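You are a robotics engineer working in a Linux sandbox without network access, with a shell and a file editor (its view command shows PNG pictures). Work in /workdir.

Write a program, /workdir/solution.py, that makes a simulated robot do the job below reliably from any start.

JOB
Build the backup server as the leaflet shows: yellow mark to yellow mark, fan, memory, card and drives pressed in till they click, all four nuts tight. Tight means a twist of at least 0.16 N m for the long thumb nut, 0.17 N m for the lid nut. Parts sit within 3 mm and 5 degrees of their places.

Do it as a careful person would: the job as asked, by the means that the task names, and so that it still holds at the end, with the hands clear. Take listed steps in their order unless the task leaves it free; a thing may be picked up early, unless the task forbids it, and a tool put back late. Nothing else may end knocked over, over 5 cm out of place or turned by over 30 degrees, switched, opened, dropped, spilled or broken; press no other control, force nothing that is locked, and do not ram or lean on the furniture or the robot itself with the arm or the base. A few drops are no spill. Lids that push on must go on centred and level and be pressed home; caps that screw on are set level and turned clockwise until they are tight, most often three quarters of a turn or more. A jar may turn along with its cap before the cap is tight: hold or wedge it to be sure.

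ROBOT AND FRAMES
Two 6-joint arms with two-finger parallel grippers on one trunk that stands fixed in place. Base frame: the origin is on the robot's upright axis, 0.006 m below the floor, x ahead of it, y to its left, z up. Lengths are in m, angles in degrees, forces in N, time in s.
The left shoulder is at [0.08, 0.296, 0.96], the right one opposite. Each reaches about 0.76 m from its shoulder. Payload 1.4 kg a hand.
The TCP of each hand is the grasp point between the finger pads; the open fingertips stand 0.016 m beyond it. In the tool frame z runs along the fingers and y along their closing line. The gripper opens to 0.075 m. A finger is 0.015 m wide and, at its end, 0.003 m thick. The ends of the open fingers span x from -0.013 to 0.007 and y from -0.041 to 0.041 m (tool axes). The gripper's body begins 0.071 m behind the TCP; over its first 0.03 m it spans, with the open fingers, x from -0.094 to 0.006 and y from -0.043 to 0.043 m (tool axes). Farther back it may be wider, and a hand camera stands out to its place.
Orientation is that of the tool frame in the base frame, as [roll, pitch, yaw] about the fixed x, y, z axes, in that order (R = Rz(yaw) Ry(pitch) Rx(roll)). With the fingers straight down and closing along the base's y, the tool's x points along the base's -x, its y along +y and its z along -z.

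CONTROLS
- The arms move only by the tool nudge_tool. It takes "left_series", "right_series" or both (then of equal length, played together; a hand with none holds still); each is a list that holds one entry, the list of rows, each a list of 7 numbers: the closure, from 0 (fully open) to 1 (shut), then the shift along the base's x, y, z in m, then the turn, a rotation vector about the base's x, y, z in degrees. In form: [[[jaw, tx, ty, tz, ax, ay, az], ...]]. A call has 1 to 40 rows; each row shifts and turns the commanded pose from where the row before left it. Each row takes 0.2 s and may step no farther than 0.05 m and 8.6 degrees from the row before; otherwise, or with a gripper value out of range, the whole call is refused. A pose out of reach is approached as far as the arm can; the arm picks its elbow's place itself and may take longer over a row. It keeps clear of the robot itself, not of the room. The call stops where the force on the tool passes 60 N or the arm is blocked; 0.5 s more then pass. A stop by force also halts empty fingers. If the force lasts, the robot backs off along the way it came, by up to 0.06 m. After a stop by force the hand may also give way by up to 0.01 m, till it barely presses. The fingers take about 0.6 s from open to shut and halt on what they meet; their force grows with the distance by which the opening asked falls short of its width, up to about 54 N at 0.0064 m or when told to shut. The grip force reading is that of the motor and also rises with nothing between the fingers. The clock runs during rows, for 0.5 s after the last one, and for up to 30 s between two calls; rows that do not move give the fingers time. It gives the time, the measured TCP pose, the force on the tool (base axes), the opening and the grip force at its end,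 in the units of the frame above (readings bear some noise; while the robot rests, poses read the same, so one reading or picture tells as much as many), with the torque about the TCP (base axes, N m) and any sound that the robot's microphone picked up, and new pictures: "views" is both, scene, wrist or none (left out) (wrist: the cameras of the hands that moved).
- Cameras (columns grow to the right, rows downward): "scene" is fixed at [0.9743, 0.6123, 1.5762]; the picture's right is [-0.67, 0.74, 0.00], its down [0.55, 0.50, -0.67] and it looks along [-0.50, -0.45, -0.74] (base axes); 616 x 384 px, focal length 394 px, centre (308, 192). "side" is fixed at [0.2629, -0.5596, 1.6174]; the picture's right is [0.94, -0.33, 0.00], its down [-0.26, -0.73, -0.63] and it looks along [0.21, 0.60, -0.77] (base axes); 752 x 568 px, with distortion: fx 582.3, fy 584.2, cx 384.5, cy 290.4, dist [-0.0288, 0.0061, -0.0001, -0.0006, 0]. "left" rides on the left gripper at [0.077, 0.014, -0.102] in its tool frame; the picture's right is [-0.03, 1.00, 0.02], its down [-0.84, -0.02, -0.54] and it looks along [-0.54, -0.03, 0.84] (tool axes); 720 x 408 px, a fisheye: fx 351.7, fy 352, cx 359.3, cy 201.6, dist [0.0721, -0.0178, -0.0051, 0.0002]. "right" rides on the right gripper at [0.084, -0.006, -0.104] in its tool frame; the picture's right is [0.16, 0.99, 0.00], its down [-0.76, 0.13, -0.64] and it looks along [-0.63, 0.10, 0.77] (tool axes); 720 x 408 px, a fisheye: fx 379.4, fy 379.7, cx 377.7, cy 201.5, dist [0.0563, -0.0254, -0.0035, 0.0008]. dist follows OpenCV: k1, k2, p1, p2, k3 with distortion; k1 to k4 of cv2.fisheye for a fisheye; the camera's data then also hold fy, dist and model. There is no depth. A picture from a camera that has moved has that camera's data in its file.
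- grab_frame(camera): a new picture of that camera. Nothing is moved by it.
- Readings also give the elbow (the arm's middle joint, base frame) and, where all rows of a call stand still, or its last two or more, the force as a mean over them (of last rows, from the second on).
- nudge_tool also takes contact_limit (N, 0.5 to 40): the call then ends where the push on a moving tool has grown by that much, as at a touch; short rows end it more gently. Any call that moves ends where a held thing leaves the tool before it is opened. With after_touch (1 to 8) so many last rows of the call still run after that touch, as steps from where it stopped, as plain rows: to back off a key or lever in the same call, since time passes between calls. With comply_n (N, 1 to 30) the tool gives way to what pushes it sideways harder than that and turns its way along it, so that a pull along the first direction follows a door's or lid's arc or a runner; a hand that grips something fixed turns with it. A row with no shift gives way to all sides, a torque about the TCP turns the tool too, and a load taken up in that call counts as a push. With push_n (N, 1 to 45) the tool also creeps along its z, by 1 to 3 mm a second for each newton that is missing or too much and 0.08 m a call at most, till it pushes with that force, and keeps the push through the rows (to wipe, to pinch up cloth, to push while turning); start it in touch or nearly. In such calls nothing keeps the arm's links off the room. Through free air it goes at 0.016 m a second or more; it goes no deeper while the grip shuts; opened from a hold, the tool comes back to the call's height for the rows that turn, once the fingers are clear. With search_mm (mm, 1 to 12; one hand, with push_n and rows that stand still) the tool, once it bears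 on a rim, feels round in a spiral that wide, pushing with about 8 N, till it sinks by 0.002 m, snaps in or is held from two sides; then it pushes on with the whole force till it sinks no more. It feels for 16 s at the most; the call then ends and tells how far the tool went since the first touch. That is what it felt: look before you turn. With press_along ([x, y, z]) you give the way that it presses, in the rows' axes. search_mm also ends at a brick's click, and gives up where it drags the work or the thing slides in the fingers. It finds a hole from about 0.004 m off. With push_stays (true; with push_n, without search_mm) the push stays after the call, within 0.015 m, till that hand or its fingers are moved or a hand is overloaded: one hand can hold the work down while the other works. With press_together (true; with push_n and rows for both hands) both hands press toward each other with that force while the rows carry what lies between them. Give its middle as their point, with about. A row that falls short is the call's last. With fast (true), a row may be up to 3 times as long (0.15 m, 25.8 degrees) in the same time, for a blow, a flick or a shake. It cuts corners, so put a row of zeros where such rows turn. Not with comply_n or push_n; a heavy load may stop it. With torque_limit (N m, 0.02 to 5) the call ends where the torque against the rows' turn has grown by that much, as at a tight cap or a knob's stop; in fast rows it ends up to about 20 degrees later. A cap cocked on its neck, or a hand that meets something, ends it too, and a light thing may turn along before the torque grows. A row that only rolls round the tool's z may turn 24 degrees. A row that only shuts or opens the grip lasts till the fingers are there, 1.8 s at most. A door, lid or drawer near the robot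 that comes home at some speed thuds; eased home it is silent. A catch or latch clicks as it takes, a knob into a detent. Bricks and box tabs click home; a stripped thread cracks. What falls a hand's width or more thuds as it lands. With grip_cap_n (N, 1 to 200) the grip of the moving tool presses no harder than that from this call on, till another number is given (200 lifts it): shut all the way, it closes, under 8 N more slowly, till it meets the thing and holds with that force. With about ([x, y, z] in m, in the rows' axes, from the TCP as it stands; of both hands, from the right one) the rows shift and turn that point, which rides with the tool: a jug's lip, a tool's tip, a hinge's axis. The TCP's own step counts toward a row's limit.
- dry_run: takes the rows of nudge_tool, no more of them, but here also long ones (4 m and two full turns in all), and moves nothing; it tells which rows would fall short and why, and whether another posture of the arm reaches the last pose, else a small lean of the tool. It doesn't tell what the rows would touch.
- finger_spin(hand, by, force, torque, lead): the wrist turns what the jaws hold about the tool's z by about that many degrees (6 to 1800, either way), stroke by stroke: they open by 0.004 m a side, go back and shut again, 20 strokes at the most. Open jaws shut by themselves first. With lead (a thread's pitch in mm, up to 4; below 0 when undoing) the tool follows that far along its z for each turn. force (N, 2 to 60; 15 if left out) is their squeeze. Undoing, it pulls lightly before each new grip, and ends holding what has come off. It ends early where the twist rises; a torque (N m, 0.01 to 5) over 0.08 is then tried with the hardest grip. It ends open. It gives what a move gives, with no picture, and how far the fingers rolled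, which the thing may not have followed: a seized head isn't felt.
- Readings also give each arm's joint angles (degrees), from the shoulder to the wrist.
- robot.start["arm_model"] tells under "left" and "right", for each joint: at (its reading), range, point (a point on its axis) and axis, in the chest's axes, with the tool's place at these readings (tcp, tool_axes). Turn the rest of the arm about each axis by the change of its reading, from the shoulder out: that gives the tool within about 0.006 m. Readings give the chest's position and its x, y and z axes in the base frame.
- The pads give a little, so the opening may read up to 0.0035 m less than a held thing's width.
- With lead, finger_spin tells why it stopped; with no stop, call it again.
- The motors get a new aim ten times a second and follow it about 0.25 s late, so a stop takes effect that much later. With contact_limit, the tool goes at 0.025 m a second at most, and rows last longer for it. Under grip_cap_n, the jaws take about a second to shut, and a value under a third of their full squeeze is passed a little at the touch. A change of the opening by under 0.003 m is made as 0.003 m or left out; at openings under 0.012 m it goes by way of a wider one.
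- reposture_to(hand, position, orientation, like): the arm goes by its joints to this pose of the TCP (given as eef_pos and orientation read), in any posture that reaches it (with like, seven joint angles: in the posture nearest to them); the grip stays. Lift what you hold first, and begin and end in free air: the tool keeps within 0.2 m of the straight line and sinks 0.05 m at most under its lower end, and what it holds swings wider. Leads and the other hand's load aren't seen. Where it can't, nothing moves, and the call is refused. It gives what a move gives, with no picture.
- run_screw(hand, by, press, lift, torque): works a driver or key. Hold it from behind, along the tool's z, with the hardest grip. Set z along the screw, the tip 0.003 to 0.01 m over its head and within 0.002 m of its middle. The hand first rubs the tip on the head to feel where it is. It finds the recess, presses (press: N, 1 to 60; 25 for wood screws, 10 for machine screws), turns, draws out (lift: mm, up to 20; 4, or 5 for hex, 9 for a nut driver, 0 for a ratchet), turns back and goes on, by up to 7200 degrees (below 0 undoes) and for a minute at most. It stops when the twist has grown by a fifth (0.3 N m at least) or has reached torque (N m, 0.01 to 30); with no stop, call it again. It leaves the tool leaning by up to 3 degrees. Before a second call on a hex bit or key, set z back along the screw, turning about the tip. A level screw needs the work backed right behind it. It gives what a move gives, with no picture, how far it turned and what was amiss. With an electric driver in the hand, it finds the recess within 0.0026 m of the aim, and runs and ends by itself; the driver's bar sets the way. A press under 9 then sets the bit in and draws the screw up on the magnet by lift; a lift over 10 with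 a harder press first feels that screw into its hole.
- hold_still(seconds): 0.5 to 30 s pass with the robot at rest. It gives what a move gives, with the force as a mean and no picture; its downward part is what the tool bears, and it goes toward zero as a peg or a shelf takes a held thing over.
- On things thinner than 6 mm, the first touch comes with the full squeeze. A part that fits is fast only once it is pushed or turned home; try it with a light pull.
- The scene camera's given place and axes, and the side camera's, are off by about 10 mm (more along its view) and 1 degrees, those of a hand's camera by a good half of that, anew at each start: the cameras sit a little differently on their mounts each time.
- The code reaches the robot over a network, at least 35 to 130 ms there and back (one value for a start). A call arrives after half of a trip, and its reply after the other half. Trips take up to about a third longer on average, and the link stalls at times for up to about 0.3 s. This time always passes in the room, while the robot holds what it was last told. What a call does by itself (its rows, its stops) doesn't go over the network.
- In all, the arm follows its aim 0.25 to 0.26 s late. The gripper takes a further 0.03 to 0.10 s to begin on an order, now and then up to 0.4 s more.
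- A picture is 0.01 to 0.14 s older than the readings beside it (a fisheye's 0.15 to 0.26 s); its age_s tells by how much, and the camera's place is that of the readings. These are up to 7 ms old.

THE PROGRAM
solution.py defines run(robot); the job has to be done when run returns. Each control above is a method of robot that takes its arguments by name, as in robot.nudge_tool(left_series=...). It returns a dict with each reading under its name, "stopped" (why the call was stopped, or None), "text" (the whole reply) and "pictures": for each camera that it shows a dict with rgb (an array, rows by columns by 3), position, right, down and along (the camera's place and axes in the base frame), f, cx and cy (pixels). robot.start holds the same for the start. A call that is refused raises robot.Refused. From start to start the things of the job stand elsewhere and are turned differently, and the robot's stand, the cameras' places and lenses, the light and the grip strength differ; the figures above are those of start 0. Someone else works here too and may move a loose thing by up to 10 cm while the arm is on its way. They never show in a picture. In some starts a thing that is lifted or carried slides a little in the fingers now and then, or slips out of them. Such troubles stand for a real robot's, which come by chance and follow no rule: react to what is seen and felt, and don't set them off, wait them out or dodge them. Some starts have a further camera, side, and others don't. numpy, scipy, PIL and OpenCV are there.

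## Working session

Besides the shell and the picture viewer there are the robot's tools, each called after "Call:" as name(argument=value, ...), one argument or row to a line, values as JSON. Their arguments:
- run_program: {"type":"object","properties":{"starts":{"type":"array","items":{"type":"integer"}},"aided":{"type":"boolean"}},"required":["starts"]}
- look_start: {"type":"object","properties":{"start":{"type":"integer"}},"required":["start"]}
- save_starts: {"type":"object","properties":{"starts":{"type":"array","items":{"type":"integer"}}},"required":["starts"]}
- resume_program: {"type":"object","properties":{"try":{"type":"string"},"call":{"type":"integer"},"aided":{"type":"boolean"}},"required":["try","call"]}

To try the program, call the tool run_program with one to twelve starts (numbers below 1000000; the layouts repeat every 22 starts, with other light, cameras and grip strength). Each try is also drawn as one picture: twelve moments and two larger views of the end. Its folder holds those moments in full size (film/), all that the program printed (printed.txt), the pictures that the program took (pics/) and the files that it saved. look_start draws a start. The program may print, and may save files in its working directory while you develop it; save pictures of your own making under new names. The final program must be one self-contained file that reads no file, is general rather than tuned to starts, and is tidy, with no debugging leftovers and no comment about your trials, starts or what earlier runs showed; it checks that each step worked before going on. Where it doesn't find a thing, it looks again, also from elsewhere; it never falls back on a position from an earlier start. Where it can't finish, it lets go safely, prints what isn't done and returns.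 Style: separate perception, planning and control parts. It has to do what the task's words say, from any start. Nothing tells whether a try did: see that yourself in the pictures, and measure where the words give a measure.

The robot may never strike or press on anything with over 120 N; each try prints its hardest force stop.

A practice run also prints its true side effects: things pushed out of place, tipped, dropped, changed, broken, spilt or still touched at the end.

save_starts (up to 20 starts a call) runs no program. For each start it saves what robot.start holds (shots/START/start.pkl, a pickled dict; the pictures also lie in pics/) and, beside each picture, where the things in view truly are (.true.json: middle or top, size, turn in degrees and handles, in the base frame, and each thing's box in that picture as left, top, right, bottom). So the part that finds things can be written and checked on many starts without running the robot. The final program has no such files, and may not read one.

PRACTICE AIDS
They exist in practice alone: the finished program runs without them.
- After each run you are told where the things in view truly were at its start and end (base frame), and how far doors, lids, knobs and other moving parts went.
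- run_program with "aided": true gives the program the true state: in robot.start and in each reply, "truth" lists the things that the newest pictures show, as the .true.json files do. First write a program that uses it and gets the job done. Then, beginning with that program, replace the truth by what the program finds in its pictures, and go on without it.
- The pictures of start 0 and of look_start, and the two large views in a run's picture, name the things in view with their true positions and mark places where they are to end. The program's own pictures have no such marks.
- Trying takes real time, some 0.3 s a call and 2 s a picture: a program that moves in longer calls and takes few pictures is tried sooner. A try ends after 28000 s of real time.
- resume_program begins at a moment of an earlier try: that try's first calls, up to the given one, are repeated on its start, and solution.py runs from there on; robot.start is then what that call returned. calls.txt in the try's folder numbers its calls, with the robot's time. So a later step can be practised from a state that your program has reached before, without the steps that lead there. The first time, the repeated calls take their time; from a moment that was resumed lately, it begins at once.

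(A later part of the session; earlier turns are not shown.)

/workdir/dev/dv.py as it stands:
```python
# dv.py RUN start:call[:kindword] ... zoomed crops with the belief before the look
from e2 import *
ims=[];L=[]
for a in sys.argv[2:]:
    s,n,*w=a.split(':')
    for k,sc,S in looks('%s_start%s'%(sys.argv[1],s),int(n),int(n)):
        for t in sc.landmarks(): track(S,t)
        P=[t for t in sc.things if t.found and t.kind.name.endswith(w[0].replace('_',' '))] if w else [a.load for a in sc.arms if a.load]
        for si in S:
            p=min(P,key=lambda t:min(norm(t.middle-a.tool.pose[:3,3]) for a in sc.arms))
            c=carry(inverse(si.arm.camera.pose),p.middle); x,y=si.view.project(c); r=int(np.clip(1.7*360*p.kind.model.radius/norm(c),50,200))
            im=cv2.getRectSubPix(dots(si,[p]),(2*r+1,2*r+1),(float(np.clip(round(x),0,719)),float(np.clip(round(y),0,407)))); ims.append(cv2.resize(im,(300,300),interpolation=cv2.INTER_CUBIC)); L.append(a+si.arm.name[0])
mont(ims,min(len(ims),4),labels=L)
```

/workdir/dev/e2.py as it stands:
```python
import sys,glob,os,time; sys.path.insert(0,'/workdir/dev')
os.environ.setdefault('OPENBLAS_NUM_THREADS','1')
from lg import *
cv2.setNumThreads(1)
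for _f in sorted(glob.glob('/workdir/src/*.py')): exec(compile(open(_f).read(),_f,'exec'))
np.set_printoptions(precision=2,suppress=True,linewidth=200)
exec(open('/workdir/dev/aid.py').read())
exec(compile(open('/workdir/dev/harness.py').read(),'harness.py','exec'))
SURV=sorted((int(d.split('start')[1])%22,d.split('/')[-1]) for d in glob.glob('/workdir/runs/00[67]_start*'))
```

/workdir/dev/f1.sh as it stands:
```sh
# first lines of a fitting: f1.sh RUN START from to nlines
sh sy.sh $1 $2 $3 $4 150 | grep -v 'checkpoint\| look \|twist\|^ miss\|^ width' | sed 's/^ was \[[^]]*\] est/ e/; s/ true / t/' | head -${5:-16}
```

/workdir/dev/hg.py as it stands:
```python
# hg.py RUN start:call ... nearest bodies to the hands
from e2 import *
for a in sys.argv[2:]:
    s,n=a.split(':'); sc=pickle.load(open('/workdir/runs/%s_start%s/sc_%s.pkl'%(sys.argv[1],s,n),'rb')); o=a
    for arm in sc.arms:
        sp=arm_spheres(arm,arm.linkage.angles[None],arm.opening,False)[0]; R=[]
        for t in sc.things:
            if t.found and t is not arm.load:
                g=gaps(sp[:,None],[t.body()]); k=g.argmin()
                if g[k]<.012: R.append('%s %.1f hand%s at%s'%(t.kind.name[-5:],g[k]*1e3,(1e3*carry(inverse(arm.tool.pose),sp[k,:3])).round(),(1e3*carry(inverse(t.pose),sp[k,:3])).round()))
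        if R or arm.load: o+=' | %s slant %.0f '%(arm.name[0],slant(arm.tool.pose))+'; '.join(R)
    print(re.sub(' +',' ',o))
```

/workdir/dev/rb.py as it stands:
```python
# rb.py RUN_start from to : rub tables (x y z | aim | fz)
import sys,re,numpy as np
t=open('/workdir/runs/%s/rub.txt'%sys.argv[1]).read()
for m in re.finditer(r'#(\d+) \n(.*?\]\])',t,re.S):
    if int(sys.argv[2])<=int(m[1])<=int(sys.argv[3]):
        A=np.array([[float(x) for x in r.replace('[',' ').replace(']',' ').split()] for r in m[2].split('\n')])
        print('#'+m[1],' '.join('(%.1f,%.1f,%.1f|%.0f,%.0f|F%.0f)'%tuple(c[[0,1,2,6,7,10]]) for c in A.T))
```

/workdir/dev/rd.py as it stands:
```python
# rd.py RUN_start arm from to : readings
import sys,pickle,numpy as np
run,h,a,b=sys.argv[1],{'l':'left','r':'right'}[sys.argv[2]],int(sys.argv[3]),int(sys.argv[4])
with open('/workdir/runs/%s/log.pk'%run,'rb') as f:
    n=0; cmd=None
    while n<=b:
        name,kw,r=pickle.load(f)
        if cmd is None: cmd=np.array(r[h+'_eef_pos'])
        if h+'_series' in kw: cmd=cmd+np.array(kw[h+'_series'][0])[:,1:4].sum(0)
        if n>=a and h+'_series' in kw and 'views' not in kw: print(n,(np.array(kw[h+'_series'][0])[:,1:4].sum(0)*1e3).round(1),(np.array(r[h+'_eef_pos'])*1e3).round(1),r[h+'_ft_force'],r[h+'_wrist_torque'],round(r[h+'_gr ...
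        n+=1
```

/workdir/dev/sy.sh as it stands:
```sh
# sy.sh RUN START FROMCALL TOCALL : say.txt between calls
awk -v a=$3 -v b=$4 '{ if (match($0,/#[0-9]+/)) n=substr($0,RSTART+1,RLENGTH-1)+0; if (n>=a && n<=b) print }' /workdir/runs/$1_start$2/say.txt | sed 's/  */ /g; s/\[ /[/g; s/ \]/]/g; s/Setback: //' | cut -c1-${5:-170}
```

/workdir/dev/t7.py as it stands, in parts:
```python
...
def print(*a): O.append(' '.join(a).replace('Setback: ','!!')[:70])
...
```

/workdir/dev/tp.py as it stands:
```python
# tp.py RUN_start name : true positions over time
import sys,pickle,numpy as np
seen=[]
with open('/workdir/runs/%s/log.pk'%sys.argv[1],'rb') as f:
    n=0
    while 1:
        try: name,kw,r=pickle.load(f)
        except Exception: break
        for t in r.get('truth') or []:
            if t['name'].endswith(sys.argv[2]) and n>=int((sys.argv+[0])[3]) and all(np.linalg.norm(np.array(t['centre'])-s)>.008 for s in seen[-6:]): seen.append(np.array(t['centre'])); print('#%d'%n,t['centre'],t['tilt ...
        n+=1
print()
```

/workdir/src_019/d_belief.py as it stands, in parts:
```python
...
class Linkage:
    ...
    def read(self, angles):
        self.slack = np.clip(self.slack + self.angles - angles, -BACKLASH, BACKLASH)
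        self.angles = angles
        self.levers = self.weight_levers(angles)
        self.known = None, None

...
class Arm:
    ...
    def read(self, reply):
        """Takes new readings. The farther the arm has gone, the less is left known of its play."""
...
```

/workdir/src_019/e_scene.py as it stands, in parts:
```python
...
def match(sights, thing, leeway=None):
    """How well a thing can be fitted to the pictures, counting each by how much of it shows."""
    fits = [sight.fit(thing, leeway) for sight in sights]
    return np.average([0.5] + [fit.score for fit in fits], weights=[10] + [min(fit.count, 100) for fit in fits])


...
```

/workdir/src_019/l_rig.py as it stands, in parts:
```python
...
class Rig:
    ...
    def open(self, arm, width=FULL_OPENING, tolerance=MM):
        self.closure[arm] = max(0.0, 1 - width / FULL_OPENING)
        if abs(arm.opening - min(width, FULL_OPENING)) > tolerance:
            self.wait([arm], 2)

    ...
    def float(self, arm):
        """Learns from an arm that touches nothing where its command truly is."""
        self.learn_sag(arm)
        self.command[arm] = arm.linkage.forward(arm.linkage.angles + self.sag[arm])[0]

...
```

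```bash
cd /workdir/dev; cat > ps.py <<'EOF'
import re,glob,sys,collections
R=collections.defaultdict(list)
for f in sorted(glob.glob('/workdir/runs/%s_start*/say.txt'%sys.argv[1])):
    L=open(f).read().split('\n')
    for i,l in enumerate(L):
        m=re.match(r'\* pick #(\d+) (\w+)',l)
        if m:
            sc=[];res='?'
            for k in L[i+1:i+12]:
                if ' look ' in k and len(sc)<2:
                    q=re.findall(m[2]+r' ([\d.]+)/',k); sc.append(round(100*float(q[-1])) if q else 0)
                if 'in hand' in k: res='';break
                if k.startswith('!!'): res=f.split('start')[1][:-8]+':'+m[1]+k.split()[-1][:-1][:5]*('fingers' not in k)+'miss'*('missed' in k)+'round'*('round' in k);break
            if sc: R[m[2]].append((sc,res))
for k,v in R.items():
    g=sorted(s[0] for s,r in v if not r); print(k,len(g),'ok low',g[:12],'med',g[len(g)//2],'\n   bad',' '.join('%s%s'%(r,s) for s,r in v if r and s[0]).replace(', ','/'))
EOF
python ps.py '01[789]'; sed -n '/^def rough_fit/,$p' ../src/c_view.py
```

```text
nut 148 ok low [60, 60, 61, 66, 66, 70, 71, 71, 73, 73, 73, 75] med 91 
   bad 70:435round[91/97] 70:453moved[86] 85:412round[82/65] 85:429round[69/53] 87:210miss[94/95] 87:380miss[83/85] 98:238round[78/97] 117:1144tool[85/90] 131:212miss[93/88] 131:379round[63/68] 131:1301moved[86]
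proce 27 ok low [89, 90, 92, 92, 93, 93, 95, 95, 97, 97, 97, 97] med 97 
   bad 85:162miss[96/85] 104:149tool[95/88] 104:242miss[99/97] 104:260miss[98/97] 118:179miss[99/97] 118:212miss[97/98] 118:229miss[100/87]
sink 33 ok low [80, 81, 83, 84, 84, 86, 86, 87, 87, 88, 89, 89] med 90 
   bad 
fan 32 ok low [49, 52, 56, 58, 63, 63, 67, 68, 68, 70, 70, 70] med 74 
   bad 
modul 49 ok low [58, 65, 66, 67, 68, 71, 72, 72, 73, 73, 74, 76] med 84 
   bad 70:1146miss[81/83] 87:881moved[94] 87:887miss[71/0] 128:714moved[72] 128:719miss[68/66] 128:755miss[68/63] 131:768round[97/88] 131:806round[99/87] 131:866miss[64/0]
card 25 ok low [65, 65, 67, 67, 67, 67, 68, 68, 71, 80, 82, 83] med 83 
   bad 
drive 43 ok low [65, 66, 68, 72, 73, 75, 76, 78, 79, 80, 82, 83] med 89 
   bad 81:1121round[77/68] 100:835tool[89/78] 117:926round[91/0]
lid 26 ok low [93, 94, 94, 97, 98, 99, 99, 99, 99, 99, 99, 99] med 100 
   bad 
def rough_fit(view, body, others, hand, covariance):
    """The pose, within its doubt, at which the body's edges look best, found by narrowing random trials."""
    offsets = (1.5, 2.5, 4, 6.5, 10)
    edges = outline(view, body, others, 260, offsets, margin=-25)
    if len(edges.pixels) < 12:
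        return body.pose
    root = np.linalg.cholesky(covariance)
    flow = view.flow(carry(body.pose, edges.points), body.pose[:3, 3]).reshape(-1, 6) @ root
    spreads, modes = np.linalg.svd(flow / np.sqrt(len(edges.pixels)), full_matrices=False)[1:]
    if spreads[0] < 1.5:
        return body.pose
    flow = (modes @ flow.T).astype(np.float32)
    random = np.random.default_rng(0)
    best = np.zeros((1, 6))
    first = np.searchsorted(offsets[:-1], min(spreads[0] / 2, edges.pixels.std(0).max() / 2))
    for level in [*range(first, -1, -1), 0]:
        scatter = np.minimum(1.0, offsets[level] / spreads) if len(best) > 1 else 1.3
        count = int(np.clip(np.prod(1 + spreads / offsets[level]) * 25, 200, 3000)) if len(best) == 1 else 300
        trials = np.vstack([best, np.resize(best, (count, 6)) + scatter * random.standard_normal((count, 6))])
        pixels = edges.pixels.astype(np.float32) + (trials.astype(np.float32) @ flow).reshape(len(trials), -1, 2)
        reach = (offsets[level] * edges.across).astype(np.float32)
        scores = likeness(hand, pixels, reach, edges.colours[level]) - 0.002 * np.square(trials).sum(1)
        best = trials[np.argsort(-scores)[:15]]
    return stepped(body.pose, root @ (best[0] @ modes))


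def nearest_edges(view, edges, reach):
    """For each outline point the offset (px) of the likeliest edge across it, and whether there is one."""
    steps = np.arange(-reach - 2, reach + 3.0)
    lines = edges.pixels[:, None] + edges.across[:, None] * steps[:, None]
    along = 1.5 * edges.across[:, None, ::-1] * (1, -1)
    profiles = sum(sample(view.image, lines + k * along) for k in (-1, 0, 1)) / 3
    slopes = (profiles[:, 2:] - profiles[:, :-2]) / 2
    direction, unknown = expected_change(edges.colours[0])
    size = norm(slopes)
    before, here, after = size[:, :-2], size[:, 1:-1], size[:, 2:]
    fitting = unknown[:, None] | (np.einsum('nsk,nk->ns', slopes[:, 1:-1], direction) > 0.3 * here)
    merit = ((here >= after) & (here > before) & (here > 2.5) & fitting) * np.sqrt(here)
    best = np.arange(len(size)), (merit * np.exp(-np.square(steps[2:-2] / reach))).argmax(1)
    fraction = 0.5 * (before - after)[best] / ((before + after - 2 * here)[best] - 1e-9)
    lighter = slopes[:, 1:-1, 0][best] / (here[best] + 1e-9)
    return steps[2:-2][best[1]] + np.clip(fraction, -0.5, 0.5), merit[best] > 0, lighter


def fine_fit(view, body, others, expected, covariance):
    """Draws the body onto the nearest edges.

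    Further unknowns take up the glow of light into dark, and how far the edges, all together and each
    by itself, lie from where the model has them.
    """
    pose = body.pose
    slack = 0.3 * MM * view.focal[0] / norm(carry(pose, body.model.middle))
    for reach in 4 + int(slack), 2 + int(slack):
        edges = outline(view, body._replace(pose=pose), others, 700, (1.2, 2.5), creases=True)
        clean = (edges.colours[0] == edges.colours[1]).all(0)
        if clean.sum() < 12:
            return Fit(pose, np.zeros((6, 6)), 0.0, 0.0, 0)
        edges = Outline(*(a[clean] for a in edges[:4]), edges.colours[:, :, clean], edges.share)
        offsets, found, lighter = nearest_edges(view, edges, reach)
        slopes = np.einsum('nk,nkj->nj', edges.across, view.flow(carry(pose, edges.points), pose[:3, 3]))
        lines = edges.lines[:, None] == np.unique(edges.lines)
        slopes = np.c_[slopes, 0.25 * lighter, np.full(len(found), slack), lines * np.hypot(slack, 0.15)]
        prior, so_far, step = np.eye(slopes.shape[1]), np.zeros(slopes.shape[1]), np.zeros(slopes.shape[1])
        prior[:6, :6], so_far[:6] = inverse(covariance), step_between(expected, pose)
        for tolerance in np.geomspace(reach * 0.6, np.hypot(0.8, slack), 6):
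            misses = offsets - slopes[:, :8] @ step[:8]
            weights = found / np.square(1 + np.square(misses / tolerance)) / 0.7 ** 2
            information = slopes.T @ (slopes * weights[:, None]) + prior
            step = np.linalg.solve(information, slopes.T @ (weights * offsets) - prior @ so_far)
        pose = stepped(pose, step)
    information = inverse(inverse(information)[:6, :6]) - prior[:6, :6]
    score = (found & (abs(offsets - slopes[:, :8] @ step[:8]) < np.hypot(1.0, slack))) @ balance(edges.colours[0])
    return Fit(pose, information, float(score), edges.share, int((np.diff(edges.colours[0], axis=0) != 0).sum()))
```

```bash
cd /workdir/dev; sed -n '6,/^class TopView/p' ../src/f_charts.py | grep -v '^$' | head -50; sed -n '/^class ColourChart/,$p' ../src/f_charts.py | grep -v '^$'
```

```text
# For each colour of the palette the mean and the spread of its tone: the logarithms of its brightness,
# of red against green and of yellow against blue, counted from the grey of the fingers.
TONES, TONE_SPREADS = np.hsplit(np.array([
    (-0.45, 0.0, -0.02, 0.3, 0.07, 0.1), (-0.2, -0.75, 0.0, 0.3, 0.27, 0.15), (0.45, 0.12, 1.5, 0.3, 0.1, 0.6),
    (0.4, 0.15, 0.85, 0.3, 0.08, 0.25), (0.05, 0.24, 0.95, 0.35, 0.11, 0.3), (0.05, -0.02, 0.0, 0.38, 0.07, 0.1),
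    (0.85, -0.05, -0.02, 0.33, 0.07, 0.1), (-0.45, 1.15, 0.7, 0.35, 0.35, 0.35), (-0.1, -0.43, -0.8, 0.4, 0.25, 0.28),
    (0.4, 0.1, -0.35, 0.35, 0.1, 0.16), (0.6, -0.07, -0.1, 0.38, 0.07, 0.1), (0.0, 0.0, 0.0, 0.43, 0.05, 0.07),
    (0.35, 0.19, 0.45, 0.4, 0.07, 0.11), (0.2, -0.17, -0.24, 0.4, 0.05, 0.06), (0.3, 0.0, 0.1, 0.8, 0.3, 0.4)], np.float32), 2)
TONE_AXES = np.array([(1 / 3, 1 / 3, 1 / 3), (1, -1, 0), (0.5, 0.5, -1)], np.float32)
COARSE = 3
CELL = 0.004
CHART = np.stack(np.meshgrid(np.arange(0.1, 0.93, CELL), np.arange(-0.7, 0.7, CELL), 0, indexing='ij'), -1)[:, :, 0]
def tones_of(view):
    coarse = cv2.resize(view.rgb, tuple(view.size // COARSE), interpolation=cv2.INTER_AREA)
    return np.log(coarse + np.float32(10)) @ TONE_AXES.T
def blurred(image, width):
    return np.atleast_3d(cv2.GaussianBlur(image.astype(np.float32), (0, 0), width, borderType=cv2.BORDER_REPLICATE))
def relief(tones):
    """The ways in which tones stand out from those around them, all of about the same strength."""
    change = (tones - blurred(tones, 3)) * np.float32([1, 2, 1.5])
    return change / (norm(change)[..., None] + np.float32(0.12))
def seen_from_above(kind, scale):
    """The colours, cell by cell, of a kind of thing that stands on the table; narrow gaps in black close."""
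    xs, ys = (np.arange(-n, n + 1) * CELL / scale for n in (kind.model.corners.max(0)[:2] * scale / CELL).astype(int) + 7)
    depth, which = kind.model.cast(20 * Z, unit(np.array(list(pairs(xs, ys, [-20])))))
    colours = np.where(np.isfinite(depth), kind.model.colours[which], WOOD if kind is LID else TABLE).reshape(len(xs), -1)
    return cv2.medianBlur(cv2.morphologyEx(colours.astype(np.uint8), cv2.MORPH_OPEN, np.ones((5, 1))), 5)
class TopView:
class ColourChart:
    """For each place above the table, how much of each colour shows there that the known things don't explain."""
    def __init__(self, survey, allowed):
        self.scene = scene = survey.scene
        levels = 31 if scene.lid.parent is scene.frame else 20
        total = np.zeros((levels, allowed.sum(), len(TONES)), np.uint16)
        count = np.ones(total.shape[:2] + (1,), np.uint16)
        for sight in survey.sights():
            depth, colours = sight.expected(COARSE)
            evidence, depth = unexplained(tones_of(sight.view) - survey.greys[sight.arm], colours), cv2.erode(depth, None)
            for level in range(levels):
                seen = carry(inverse(sight.arm.camera.pose) @ scene.table.pose @ shift(z=level * CELL), CHART[allowed])
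                pixels = sight.view.project(seen)
                cells = np.flatnonzero(sight.view.inside(pixels))
                columns, rows = (pixels[cells] / COARSE).astype(int).T
                free = norm(seen[cells]) < depth[rows, columns] + 0.02
                total[level, cells[free]] += evidence[rows[free], columns[free]]
                count[level, cells[free]] += 1
        self.volume = np.zeros((levels,) + allowed.shape + (len(TONES),), np.uint8)
        self.volume[:, allowed] = total // count
        clutter = blurred(self.volume[0].max(-1), 9) / blurred(255.0 * allowed + 1, 9)
        remoteness = np.min([norm((CHART - thing.middle)[..., :2]) for thing in scene.things[:3] if thing.found], 0)
        self.odds = allowed * np.clip(1.4 - 2 * clutter[..., 0], 0.02, 1) * np.clip(2.1 - 5 * remoteness, 0.15, 1)
    def likely_cells(self, kind):
        """The cells round the places where a kind's colours gather in a patch of its size, a few places at a time."""
        colours, counts = np.unique(colour_spots(kind)[2], return_counts=True)
        size = 0.35 * kind.model.radius / CELL
        evidence = self.volume[..., colours].max(0)
        patches = blurred(evidence, size) - 0.7 * blurred(evidence, 3 * size)
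        strength = np.exp(np.average(np.log(np.maximum(patches, 1)), -1, np.sqrt(counts))) * self.odds
        while True:
            cells = np.zeros(strength.shape, bool)
            for _ in range(4):
                apart = norm(CHART - CHART[np.unravel_index(strength.argmax(), strength.shape)])
                cells |= apart < CELL * (size + 2)
                strength *= apart > CELL * (1.5 * size + 3)
            yield np.argwhere(cells * self.odds)
    def guesses(self, thing, cells, most):
        """The poses, unlike each other and best first, at which a thing's colours show, each with how well."""
        kind, scene, rows = thing.kind, self.scene, []
        spots, directions, colours = colour_spots(kind)
        places = CHART[tuple(cells.T)] + scene.table.pose[:3, 3]
        floors = ground(scene.bodies(without=set(scene.parts) - {scene.lid}), places) - places[:, 2]
        decks = ground([part.body() for part in scene.landmarks()[1:]], places) - places[:, 2]
        floors = np.maximum(np.clip(floors, 0, 0.02), np.minimum(decks, CLOSING[-1].place[2] * MM * scene.scale))
        for way in kind.ways_to_lie:
            heights = floors - carry(way, kind.model.corners - kind.model.middle)[:, 2].min() * thing.scale
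            total, weight = 0.0, 0.0
            for colour in np.unique(colours):
                own = carry(way, spots[(colours == colour) & (directions @ way[2, :3] > 0.5)]) * thing.scale
                if len(own) >= 15:
                    x, y, z = np.rint(np.c_[cells, heights / CELL].T[..., None] + own[:60].T[:, None] / CELL).astype(int)
                    shown = self.volume.ravel()[np.ravel_multi_index((z, x, y, colour), self.volume.shape, 'clip')].mean(1)
                    total, weight = total + len(own) ** 0.4 * np.log(shown / 255 + 0.03), weight + len(own) ** 0.4
            scores = np.exp(total / weight) * np.sqrt(self.odds[tuple(cells.T)]) * (1 if way[2, 2] > 0.9 else 0.85)
            rows += [(scores[k], shift(*places[k] + heights[k] * Z) @ way) for k in np.argsort(-scores)[:60]]
        chosen = []
        for score, pose in sorted(rows, key=lambda row: -row[0]):
            alike = [other for _, other in chosen if other[2, :3] @ pose[2, :3] > 0.9]
            near = [other for other in alike if norm((pose - other)[:2, 3]) < 0.3 * kind.model.radius + 3 * CELL]
            if len(alike) < (most if pose[2, 2] > 0.9 else most // 2) and all(kind.apart(pose, other) > 25 for other in near):
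                chosen.append((score, pose))
        return [(score, pose @ shift(*-kind.model.middle * thing.scale)) for score, pose in chosen]
    def explain(self, thing):
        """Wipes out what a thing that has been found accounts for."""
        near = norm((CHART - thing.middle)[..., :2]) < thing.kind.model.radius + 0.01
        for level, layer in enumerate(self.volume):
            points = carry(inverse(thing.pose) @ self.scene.table.pose, CHART[near] + level * CELL * Z) / thing.scale
            layer[near] *= thing.kind.model.distance(points, 0.01)[:, None] > 0.007
```

```bash
cd /workdir/dev; for a in "128 714 776" "131 768 890" "118 700 770"; do echo "== $a"; sh sy.sh 019 $a 100 | grep -v 'checkpoint\|frame 0\|was \[\|press\|strokes' | cut -c1-75 | head -22 | tr '\n' ';'; echo; done
```

```text
== 128 714 776
* => modul est 1.3 0.4 3.4 true [0.1 0.3 1.9 0. 1.] click True;* STEP 6 memory module;* pick #714 modul r(lean 10 off 2 wedge 0) slant 12; #717 look r:board 1.00/88 d1.0 r:modul 0.72/126 d20.5;!! #717 the memory module has been moved.;* pick #719 modul r(lean 10 off 2 wedge 0) slant 8; #721 look r:board 1.00/95 d0.8 r:modul 0.68/146 d1.0; #726 look r:modul 0.66/158 d2.7; miss [0.3 -0.3 2.5 0. -0.3 -0.1];!! #735 the fingers have missed the memory module.;* survey #755 scale 0.952 modul:(5, 4, 98);* pick #755 modul r(lean 10 off 2 wedge 0) slant 8; #758 look r:board 1.00/90 d1.1 r:modul 0.68/140 d13.5; #763 look r:modul 0.63/152 d3.1; miss [1.5 1.4 3.2 0.4 -0.5 0.3];!! #772 the fingers have missed the memory module.;* pick #774 modul r(lean 10 off 21 wedge 0) slant 8; #776 look r:board 0.97/103 d3.3 MISS modul;!! #776 the memory module is no longer where it was.;* STEP 7 network card;
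== 131 768 890
* pick #768 modul r(lean 40 off 50 wedge 0) slant 40; #771 look r:board 1.00/106 d2.0 r:modul 0.97/113 d5.3 MISS frame; #775 look r:modul 0.88/86 d4.4;!! #782 the fingers do not get round the memory module.;* pick #784 modul r(lean 40 off 50 wedge 0) slant 48; #786 look r:board 0.96/55 d2.0 MISS frame MISS modul;!! #786 the memory module is no longer where it was.;* survey #806 scale 1.043 board:(18, 0, 0);* pick #806 modul r(lean 40 off 50 wedge 0) slant 40; #809 look r:board 0.88/99 d1.6 r:modul 0.99/111 d5.6 MISS frame; #814 look r:modul 0.87/77 d2.9;!! #821 the fingers do not get round the memory module.;* pick #823 modul l(lean 41 off 19 wedge 6) slant 33; #832 look l:modul 0.85/200 d12.8; miss [-0.7 -0.6 1.6 -0. 0.1 -0.]; width 6.5/6.8 52.5; #840 look l:modul 0.66/135 d2.0; in hand [3.5 4.5 -0.1 -8. -0.6 0.4]; vantage True el 34 d 0.29 apart 114 cpu 0.1; #860 nudge_tool None | heard: snap;* => modul est 0.3 0.1 0.7 true [0.8 1. 1.2 0. 1.] click True;* STEP 6 memory module;
== 118 700 770
 #706 look MISS modul; #707 look r:modul 0.89/132 d14.8; in hand [4.6 4.5 12.4 -6.3 5.6 0.7];* hand over #707 l(lean 130 off 49 wedge 0); #710 look r:modul 0.79/123 d1.6;!! #712 the memory module has been moved.; #714 look r:modul 0.52/116 d10.6;* hand over #714 l(lean 80 off 47 wedge 0); #718 look l:modul 0.77/186 d11.9; #720 look l:modul 0.61/282 d8.3 MISS frame;!! #720 the memory module has been moved.; #722 look r:modul 0.62/114 d8.5;* survey #741 scale 1.036 modul:(44, 56, 8);* hand over #741 l(lean 80 off 16 wedge 0); #745 look r:modul 0.58/99 d15.4 l:modul 0.58/254 d7.2; #747 look MISS frame MISS modul; #752 look MISS modul;!! #760 the fingers do not get round the memory module.; #763 look MISS modul; #764 look r:modul 0.75/41 d5.1;* hand over #764 l(lean 110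 off 17 wedge 0); #768 look r:modul 0.67/52 d8.7;
```

```bash
cd /workdir/dev; sed -n '/^def unexplained/,/^class ColourChart/p' ../src/f_charts.py | grep -v '^$' | head -12; sed -n '/^class View/,/def project/p;/^def outline/,/^def rough_fit/p' ../src/c_view.py | grep -v '^$'; grep -n "def looks" -A14 e2.py | cut -c1-220; grep -n "def true_poses" -A8 e2.py | cut -c1-200
```

```text
def unexplained(tones, colours):
    """How much (0 to 255) each pixel shows of each colour, other than those expected there in the light at hand."""
    misses, backdrop = tones - TONES[colours], np.isin(colours, (TABLE, WOOD))[..., None]
    light, means = np.zeros(3, np.float32), TONES.copy()
    for width in 3, 1.5, 1:
        weights = backdrop * np.exp(-np.square((misses - light) / (width * np.float32([0.5, 0.1, 0.14]))).sum(-1, keepdims=True))
        on_table = weights * (colours == TABLE)[..., None]
        tint = (on_table * (misses - light)).sum((0, 1)) / (on_table.sum() + 50) * (0.5, 1, 1)
        misses[colours == TABLE] -= tint
        means[TABLE] += tint
        light = blurred(weights * misses, 10) / (blurred(weights, 10) + 0.02)
    squares = sum(np.square(((tones - light)[..., k, None] - means[:, k]) / TONE_SPREADS[:, k]) for k in range(3))
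class View:
    """One picture of a hand camera, with its fisheye lens. Bodies are given in the camera's axes."""
    def __init__(self, picture):
        self.rgb = picture['rgb']
        self.size = np.array(self.rgb.shape[1::-1])
        self.focal = np.array([picture['f'], picture.get('fy', picture['f'])])
        self.centre = np.array([picture['cx'], picture['cy']]) - 0.5
        self.angles = np.linspace(0, 1.45, 200)
        terms = sum(k * self.angles ** (2 * n + 2) for n, k in enumerate(picture['dist'][:4]))
        self.radii = np.maximum.accumulate(self.angles * (1 + terms))
    @cached_property
    def image(self):
        return cv2.transform(cv2.GaussianBlur(self.rgb.astype(np.float32), (0, 0), 0.7), OPPONENT)
    def project(self, points):
def outline(view, body, others, most, offsets, margin=4, creases=False):
    """Points on the body's visible edges, and the colours that belong at these pixel offsets across them."""
    model, pose, scale = body
    eye = -pose[:3, 3] @ pose[:3, :3] / scale
    facing = np.einsum('nfk,nk->nf', model.normals, eye - model.points) > 0
    sharp = creases & (np.einsum('nk,nk->n', model.normals[:, 0], model.normals[:, 1]) < 0.5)
    chosen = np.flatnonzero(facing.any(1) & (sharp | ~facing.all(1)))
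    inside = view.inside(view.project(carry(pose, model.points[chosen] * scale)), margin)
    chosen = chosen[inside][:most]
    points = carry(pose, model.points[chosen] * scale)
    pixels = view.project(points)
    across = unit(view.project(points + 1e-4 * model.tangents[chosen] @ pose[:3, :3].T) - pixels)[:, ::-1] * (1, -1)
    out = view.project(points + 1e-4 * model.normals[chosen].sum(1) @ pose[:3, :3].T) - pixels
    across *= np.where((across * out).sum(1) < 0, -1, 1)[:, None]
    steps = np.outer(offsets, (-1, 1))
    rays = view.rays(pixels + steps[:, :, None, None] * across)
    depth, colour, owner, solid = (a.reshape(rays.shape[:3]) for a in cast([body] + others, rays.reshape(-1, 3)))
    own = ((owner[0] == 0) & (solid[0] == model.owners[chosen])).any(0)
    hidden = (depth[0] < norm(points) - 8 * MM) & ((owner[0] != 0) | (solid[0] != model.owners[chosen]))
    folded = creases & (facing[chosen].all(1) | (abs(np.minimum(depth[0, 0], 9) - depth[0, 1]) > 8 * MM))
    shown = own & ~hidden.any(0) & (folded | (colour[0, 0] != colour[0, 1]))
    share = inside.mean() * (1 - (hidden & (owner[0] != 0)).any(0).sum() / max(len(chosen), 1))
    chosen = chosen[shown]
    return Outline(model.points[chosen] * scale, model.lines[chosen], pixels[shown], across[shown], colour[:, :, shown], share)
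def expected_change(colours):
    """The direction in which the colour changes across edges, and where it can't be told."""
    change = (PALETTE[colours[1]] - PALETTE[colours[0]]) @ OPPONENT.T
    return unit(change), FICKLE[colours].any(0) | (norm(change) < 45)
def likeness(image, pixels, reach, colours):
    """How much the image looks like the expected edges (0 to 1), for each row of trial pixels."""
    change = sample(image, pixels + reach, np.nan) - sample(image, pixels - reach, np.nan)
    direction, unknown = expected_change(colours)
    size = np.sqrt(np.einsum('tnk,tnk->tn', change, change))
    along = np.where(unknown, 0.85 * size, np.einsum('tnk,nk->tn', change, direction))
    agreement = np.nan_to_num(np.maximum(along / (size + 8), 0), nan=0.5)
    return np.square(agreement) @ balance(colours)
def balance(colours):
    """Weights for edge points, summing to 1, that let the rarer pairs of colours count for more."""
    pair = colours.min(0) * len(PALETTE) + colours.max(0)
    weights = (colours[0] != colours[1]) / np.sqrt(np.bincount(pair)[pair] + 0.05 * len(pair))
    return (weights / (weights.sum() + 1e-9)).astype(np.float32)
def rough_fit(view, body, others, hand, covariance):
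```

```bash
cd /workdir/dev; sh sy.sh 019 118 683 707 100 | grep -v checkpoint | tail -9;  python rd.py 019_start118 r 700 706; python dv.py 019 118:706:module 118:714:module 118:745:module 128:721:module 131:775:module 131:814:module 131:870:module 2>&1 | tail -1; python rd.py 019_start131 r 774 780; python hg.py 019 131:775; sh sy.sh 019 131 866 890 100 | grep -v checkpoint | tail -8
```

```text
* pick #690 modul r(lean 10 off 2 wedge 0) slant 11
 #693 look r:board 1.00/78 d0.6 r:modul 0.92/208 d1.0
 #698 look r:modul 0.83/228 d4.1
 miss [-1.7 0.1 1.1 0. 0.3 0.]
 width 6.1/6.8 51.0
 #706 look MISS modul
 #707 look r:modul 0.89/132 d14.8
 in hand [4.6 4.5 12.4 -6.3 5.6 0.7]
* hand over #707 l(lean 130 off 49 wedge 0)
700 [ 0.9 -0.3 -2.5] [ 514.3 -230.4  773.7] [-13.8, -1.1, 2.4] [-0.01, -0.15, -0.03] 23.8
701 [ 1.5 -0.4 -2. ] [ 515.  -230.1  773.3] [2.6, 0.3, 2.1] [-0.07, -0.19, 0.05] 23.8
702 [ 0.6 -0.3 -1.5] [ 515.4 -230.3  773.1] [10.2, 3.1, 2.6] [-0.08, -0.11, 0.03] 23.8
703 [ 0.3 -0.4 -0.6] [ 514.6 -230.5  772.2] [3.4, 1.2, 3.3] [-0.07, -0.15, 0.04] 23.8
704 [0. 0. 0.] [ 516.4 -230.6  770.4] [-4.8, -0.7, 3.3] [0.05, -0.18, 0.08] 6.1
705 [-12.9  -2.3  36.5] [ 503.4 -233.6  794.6] [1.0, 1.9, -1.9] [0.01, -0.02, 0.0] 5.9
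774 [-3.1  6.9 -4.2] [ 455.5 -239.7  772.7] [1.5, -7.3, 4.4] [-0.97, -0.28, -0.51] 23.4
776 [ 0.   9.4 -5.2] [ 457.8 -239.6  777. ] [-9.2, -3.3, 13.5] [-1.3, -0.36, -0.31] 23.0
777 [ 0.3  0.9 -1.3] [ 458.5 -239.4  777.1] [-3.2, -9.0, 10.3] [-1.35, -0.35, -0.43] 23.0
778 [-0.3  0.5 -0.9] [ 458.5 -239.5  777.6] [-5.4, -5.3, 12.9] [-1.37, -0.27, -0.5] 23.0
779 [-0.2  0.3 -0.6] [ 458.8 -239.4  777.5] [-4.2, -8.6, 13.7] [-1.53, -0.32, -0.54] 23.0
780 [ 0.1 -0.7  0.4] [ 458.8 -239.4  777.5] [-3.6, -7.0, 12.8] [-1.39, -0.28, -0.45] 23.0
131:775 | r slant 46 board 3.1 hand[-76. 24. -63.] at[131. -13. 25.]; odule 4.9 hand[ 7. -12. 11.] at[58. -8. 33.]; odule 8.0 hand[-24. 12. -4.] at[-73. 10. 5.]
* pick #866 modul r(lean 49 off 19 wedge -4) slant 49
 #869 look r:board 1.00/65 d13.7 r:modul 0.64/256 d6.1
 #875 look MISS modul
 miss [1.3 0.2 1.6 0.2 -0.4 -0.3]
!! #885 the fingers have missed the memory module.
* pick #888 modul r(lean 49 off 50 wedge 4) slant 50
 #890 look r:board 1.00/61 d3.1 MISS modul
!! #890 the memory module is no longer where it was.
```

View /workdir/v/a.png

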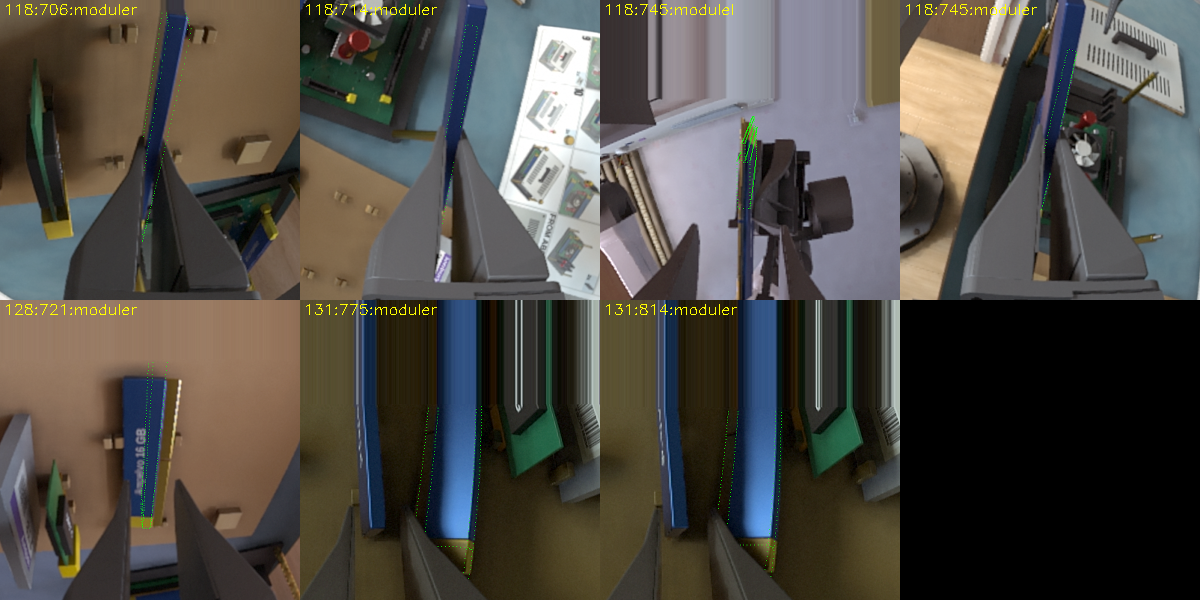

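```bash
cd /workdir/dev; echo 117; python tp.py 019_start117 "parts board" | cut -c1-300; sh sy.sh 019 117 820 830 130 | grep -v checkpoint | tail -3; echo 118; sh f1.sh 019 118 100 192 24; python rb.py 019_start118 100 180 | cut -c1-330; python tp.py 019_start118 processor | cut -c1-400; sh sy.sh 019 118 915 950 130 | grep '=>'
```

```text
117
#0 [0.485, -0.345, 0.751] 0; #797 [0.479, -0.343, 0.761] 4; 
 step bring_board 
 #830 look r:board 0.62/113 d30.3
!! #830 the parts board is no longer where it was.
118
 in hand [-1.1 0.6 -3.8 0.1 -0.4 -0.1]
 vantage False el 36 d 0.57 apart 85 cpu 1.2
 e [-1.2 -1.7 30. -0.3 1.1 -0.4] t[-2.3 -1.7 30.3 -1. 0.]
 e [0.6 0.5 13. 0. 0. 0.3] t[-0.2 1.1 14. 0. 1.]
 e [0.6 0.5 13. -0. -0. 0.4] t[-0.2 1.1 14. 0. 1.]
 e [0.3 -1.2 9.9 0.1 -0.1 0.1] t[-0.3 -0.9 11.1 0. 1.]
 e [-0.6 1.8 7.3 0.3 0.1 -0.5] t[-1.1 2.1 9.1 -1. 1.]
 e [0. -1.2 12.6 -0.4 0.2 0.1] t[-0.3 -0.9 14. 0. 1.]
 strokes 1 z 6.4
 e [0.2 1.1 6.6 -0.3 -0.4 -0.] t[-0.2 1.1 8.2 0. 1.]
 strokes 3 z 7.0 6.7 6.5
 e [0.1 0.6 6.6 -0.3 -0. 0.] t[-0.2 1.1 8.2 0. 1.]
 strokes 3 z 6.7 6.7 6.9
 e [0.1 0.5 6.6 -0.3 0.2 0.1] t[-0.2 1.1 8.2 0. 1.]
 strokes 3 z 6.9 6.2 6.4
 e [-0.1 0.5 6.6 -0.2 0.1 0.] t[-0.2 1.1 8.2 0. 1.]
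* => proce est 0.4 -0.3 4.1 t[-0.2 1.1 1.4 0. 3.] click False
 strokes 8 z -0.2 -0.8 -0.9 -0.7 -0.3 -0.9 -1.2 -0.1
!! #177 the processor has not stayed in its seat.
* pick #179 proce l(lean 0 off 0 wedge 0) slant 3
!! #190 the fingers have missed the processor.
#138 (0.1,0.9,6.4|0,0|F3)
#142 (0.5,0.6,7.0|0,0|F1) (0.2,0.7,6.7|-0,-0|F4) (-0.1,0.4,6.5|-0,-0|F2)
#146 (0.2,0.6,6.7|0,0|F4) (0.1,0.6,6.7|-0,-0|F3) (0.3,0.3,6.9|-0,-0|F2)
#150 (0.3,0.7,6.9|0,0|F1) (-0.1,0.4,6.2|-0,-0|F3) (0.2,0.4,6.4|-0,-0|F4)
#177 (-0.6,-2.2,-0.2|-2,-1|F1) (1.1,-0.6,-0.8|2,0|F2) (0.8,0.3,-0.9|-2,2|F4) (1.4,-1.8,-0.7|0,-1|F2) (0.6,0.5,-0.3|-1,3|F2) (0.0,-1.5,-0.9|-2,-1|F2) (2.7,1.6,-1.2|1,3|F4) (-6.4,-0.7,-0.1|-4,1|F2)
#0 [0.413, -0.171, 0.75] 0; #110 [0.41, -0.171, 0.779] 0; #112 [0.426, 0.008, 0.783] 0; #114 [0.421, 0.008, 0.761] 1; #120 [0.427, 0.011, 0.767] 1; #153 [0.423, 0.01, 0.753] 3; 
* => drive est 0.0 0.0 0.0 true [0.2 -0.5 1.1 -180. 0.] click True
* => modul est 0.1 -0.2 8.6 true [-0.1 -2.1 0.9 0. 9.] click True
* => modul est 2.2 0.6 6.6 true [-0.1 -1.1 0.9 0. 2.] click True
```

```bash
cd /workdir/dev; sh sy.sh 019 118 153 180 170 | grep -v 'checkpoint\|strokes' | head -8; sh sy.sh 019 118 920 1050 150 | grep -B1 '=> modul' | cut -c1-140; sh sy.sh 019 117 770 800 120 | grep -v checkpoint | tail -9 | cut -c1-90; python tp.py 019_start117 "lid nut" | cut -c1-300; python dv.py 019 118:176:processor 118:177:processor 118:947:module 118:975:module 117:797:parts_board 117:830:parts_board 2>&1 | tail -1
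```

```text
 #156 look r:frame 0.77/253 d0.6 r:proce 1.00/230 d0.5
* => proce est 0.4 -0.3 4.1 true [-0.2 1.1 1.4 0. 3.] click False
 #159 look l:frame 0.83/277 d1.6 l:proce 0.97/291 d1.2
 #177 look l:frame 0.83/312 d1.2 l:proce 0.88/233 d7.1
!! #177 the processor has not stayed in its seat.
* pick #179 proce l(lean 0 off 0 wedge 0) slant 3
 #922 look r:frame 0.71/157 d0.4 r:sink 0.58/153 d1.1 r:modul 0.98/203 d0.8
* => modul est 0.1 -0.2 8.6 true [-0.1 -2.1 0.9 0. 9.] click True
--
 #947 look r:frame 0.80/152 d1.0 l:frame 0.72/131 d0.2 r:sink 0.76/93 d0.3 l:sink 0.81/50 d1.6 r:modul 0.99/207 d3.0 l:modul 0.94/134 d1.4
* => modul est 2.2 0.6 6.6 true [-0.1 -1.1 0.9 0. 2.] click True
--
 #975 look r:frame 0.79/150 d0.2 l:frame 0.68/146 d0.1 r:sink 0.80/95 d0.3 l:sink 0.94/78 d1.5 r:modul 0.99/147 d2.4 l:modul 0.97/132 d0.8
* => modul est 1.3 0.8 4.3 true [-0.1 -1.1 0.9 0. 2.] click True
--
 #1022 look r:frame 0.81/151 d0.7 l:frame 0.65/150 d0.2 r:sink 0.95/97 d0.2 l:sink 0.83/81 d0.3 r:modul 0.99/217 d3.0 l:modul 0.97/156 d0.8
* => modul est 2.0 0.7 4.6 true [1. -0.2 0.9 0. 0.] click True
--
 #1049 look r:frame 0.80/131 d0.5 l:frame 0.68/152 d0.4 r:sink 0.77/103 d1.2 l:sink 0.86/54 d1.4 l:modul 1.00/168 d0.4 r:modul 0.67/161 d0.9
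* => modul est 0.2 0.3 4.8 true [1.1 1.7 0.9 0. 5.] click True
* pick #782 card r(lean 10 off 4 wedge 0) slant 10
 #785 look r:board 0.98/118 d2.7 r:card 0.91/328 d2.6
 #790 look r:card 0.80/254 d1.7
 miss [-0.4 -0.4 -2.4 0. 0.3 -0.1]
 width 11.8/12.7 51.0
 #798 look r:card 0.79/223 d0.8
 in hand [-0.3 -0.1 -3.5 0.4 -0.2 0.2]
 #799 nudge_tool None | heard: thud, thud
 vantage True el 22 d 0.29 apart 70 cpu 0.2
#0 [0.336, 0.304, 0.745] 0; #0 [0.382, 0.01, 0.745] 0; #48 [0.379, 0.008, 0.773] 1; #50 [0.377, -0.319, 0.78] 1; #53 [0.378, -0.32, 0.761] 0; #87 [0.406, -0.369, 0.754] 0; #797 [0.399, -0.366, 0.763] 4; #798 [0.336, 0.304, 0.745] 0; 
```

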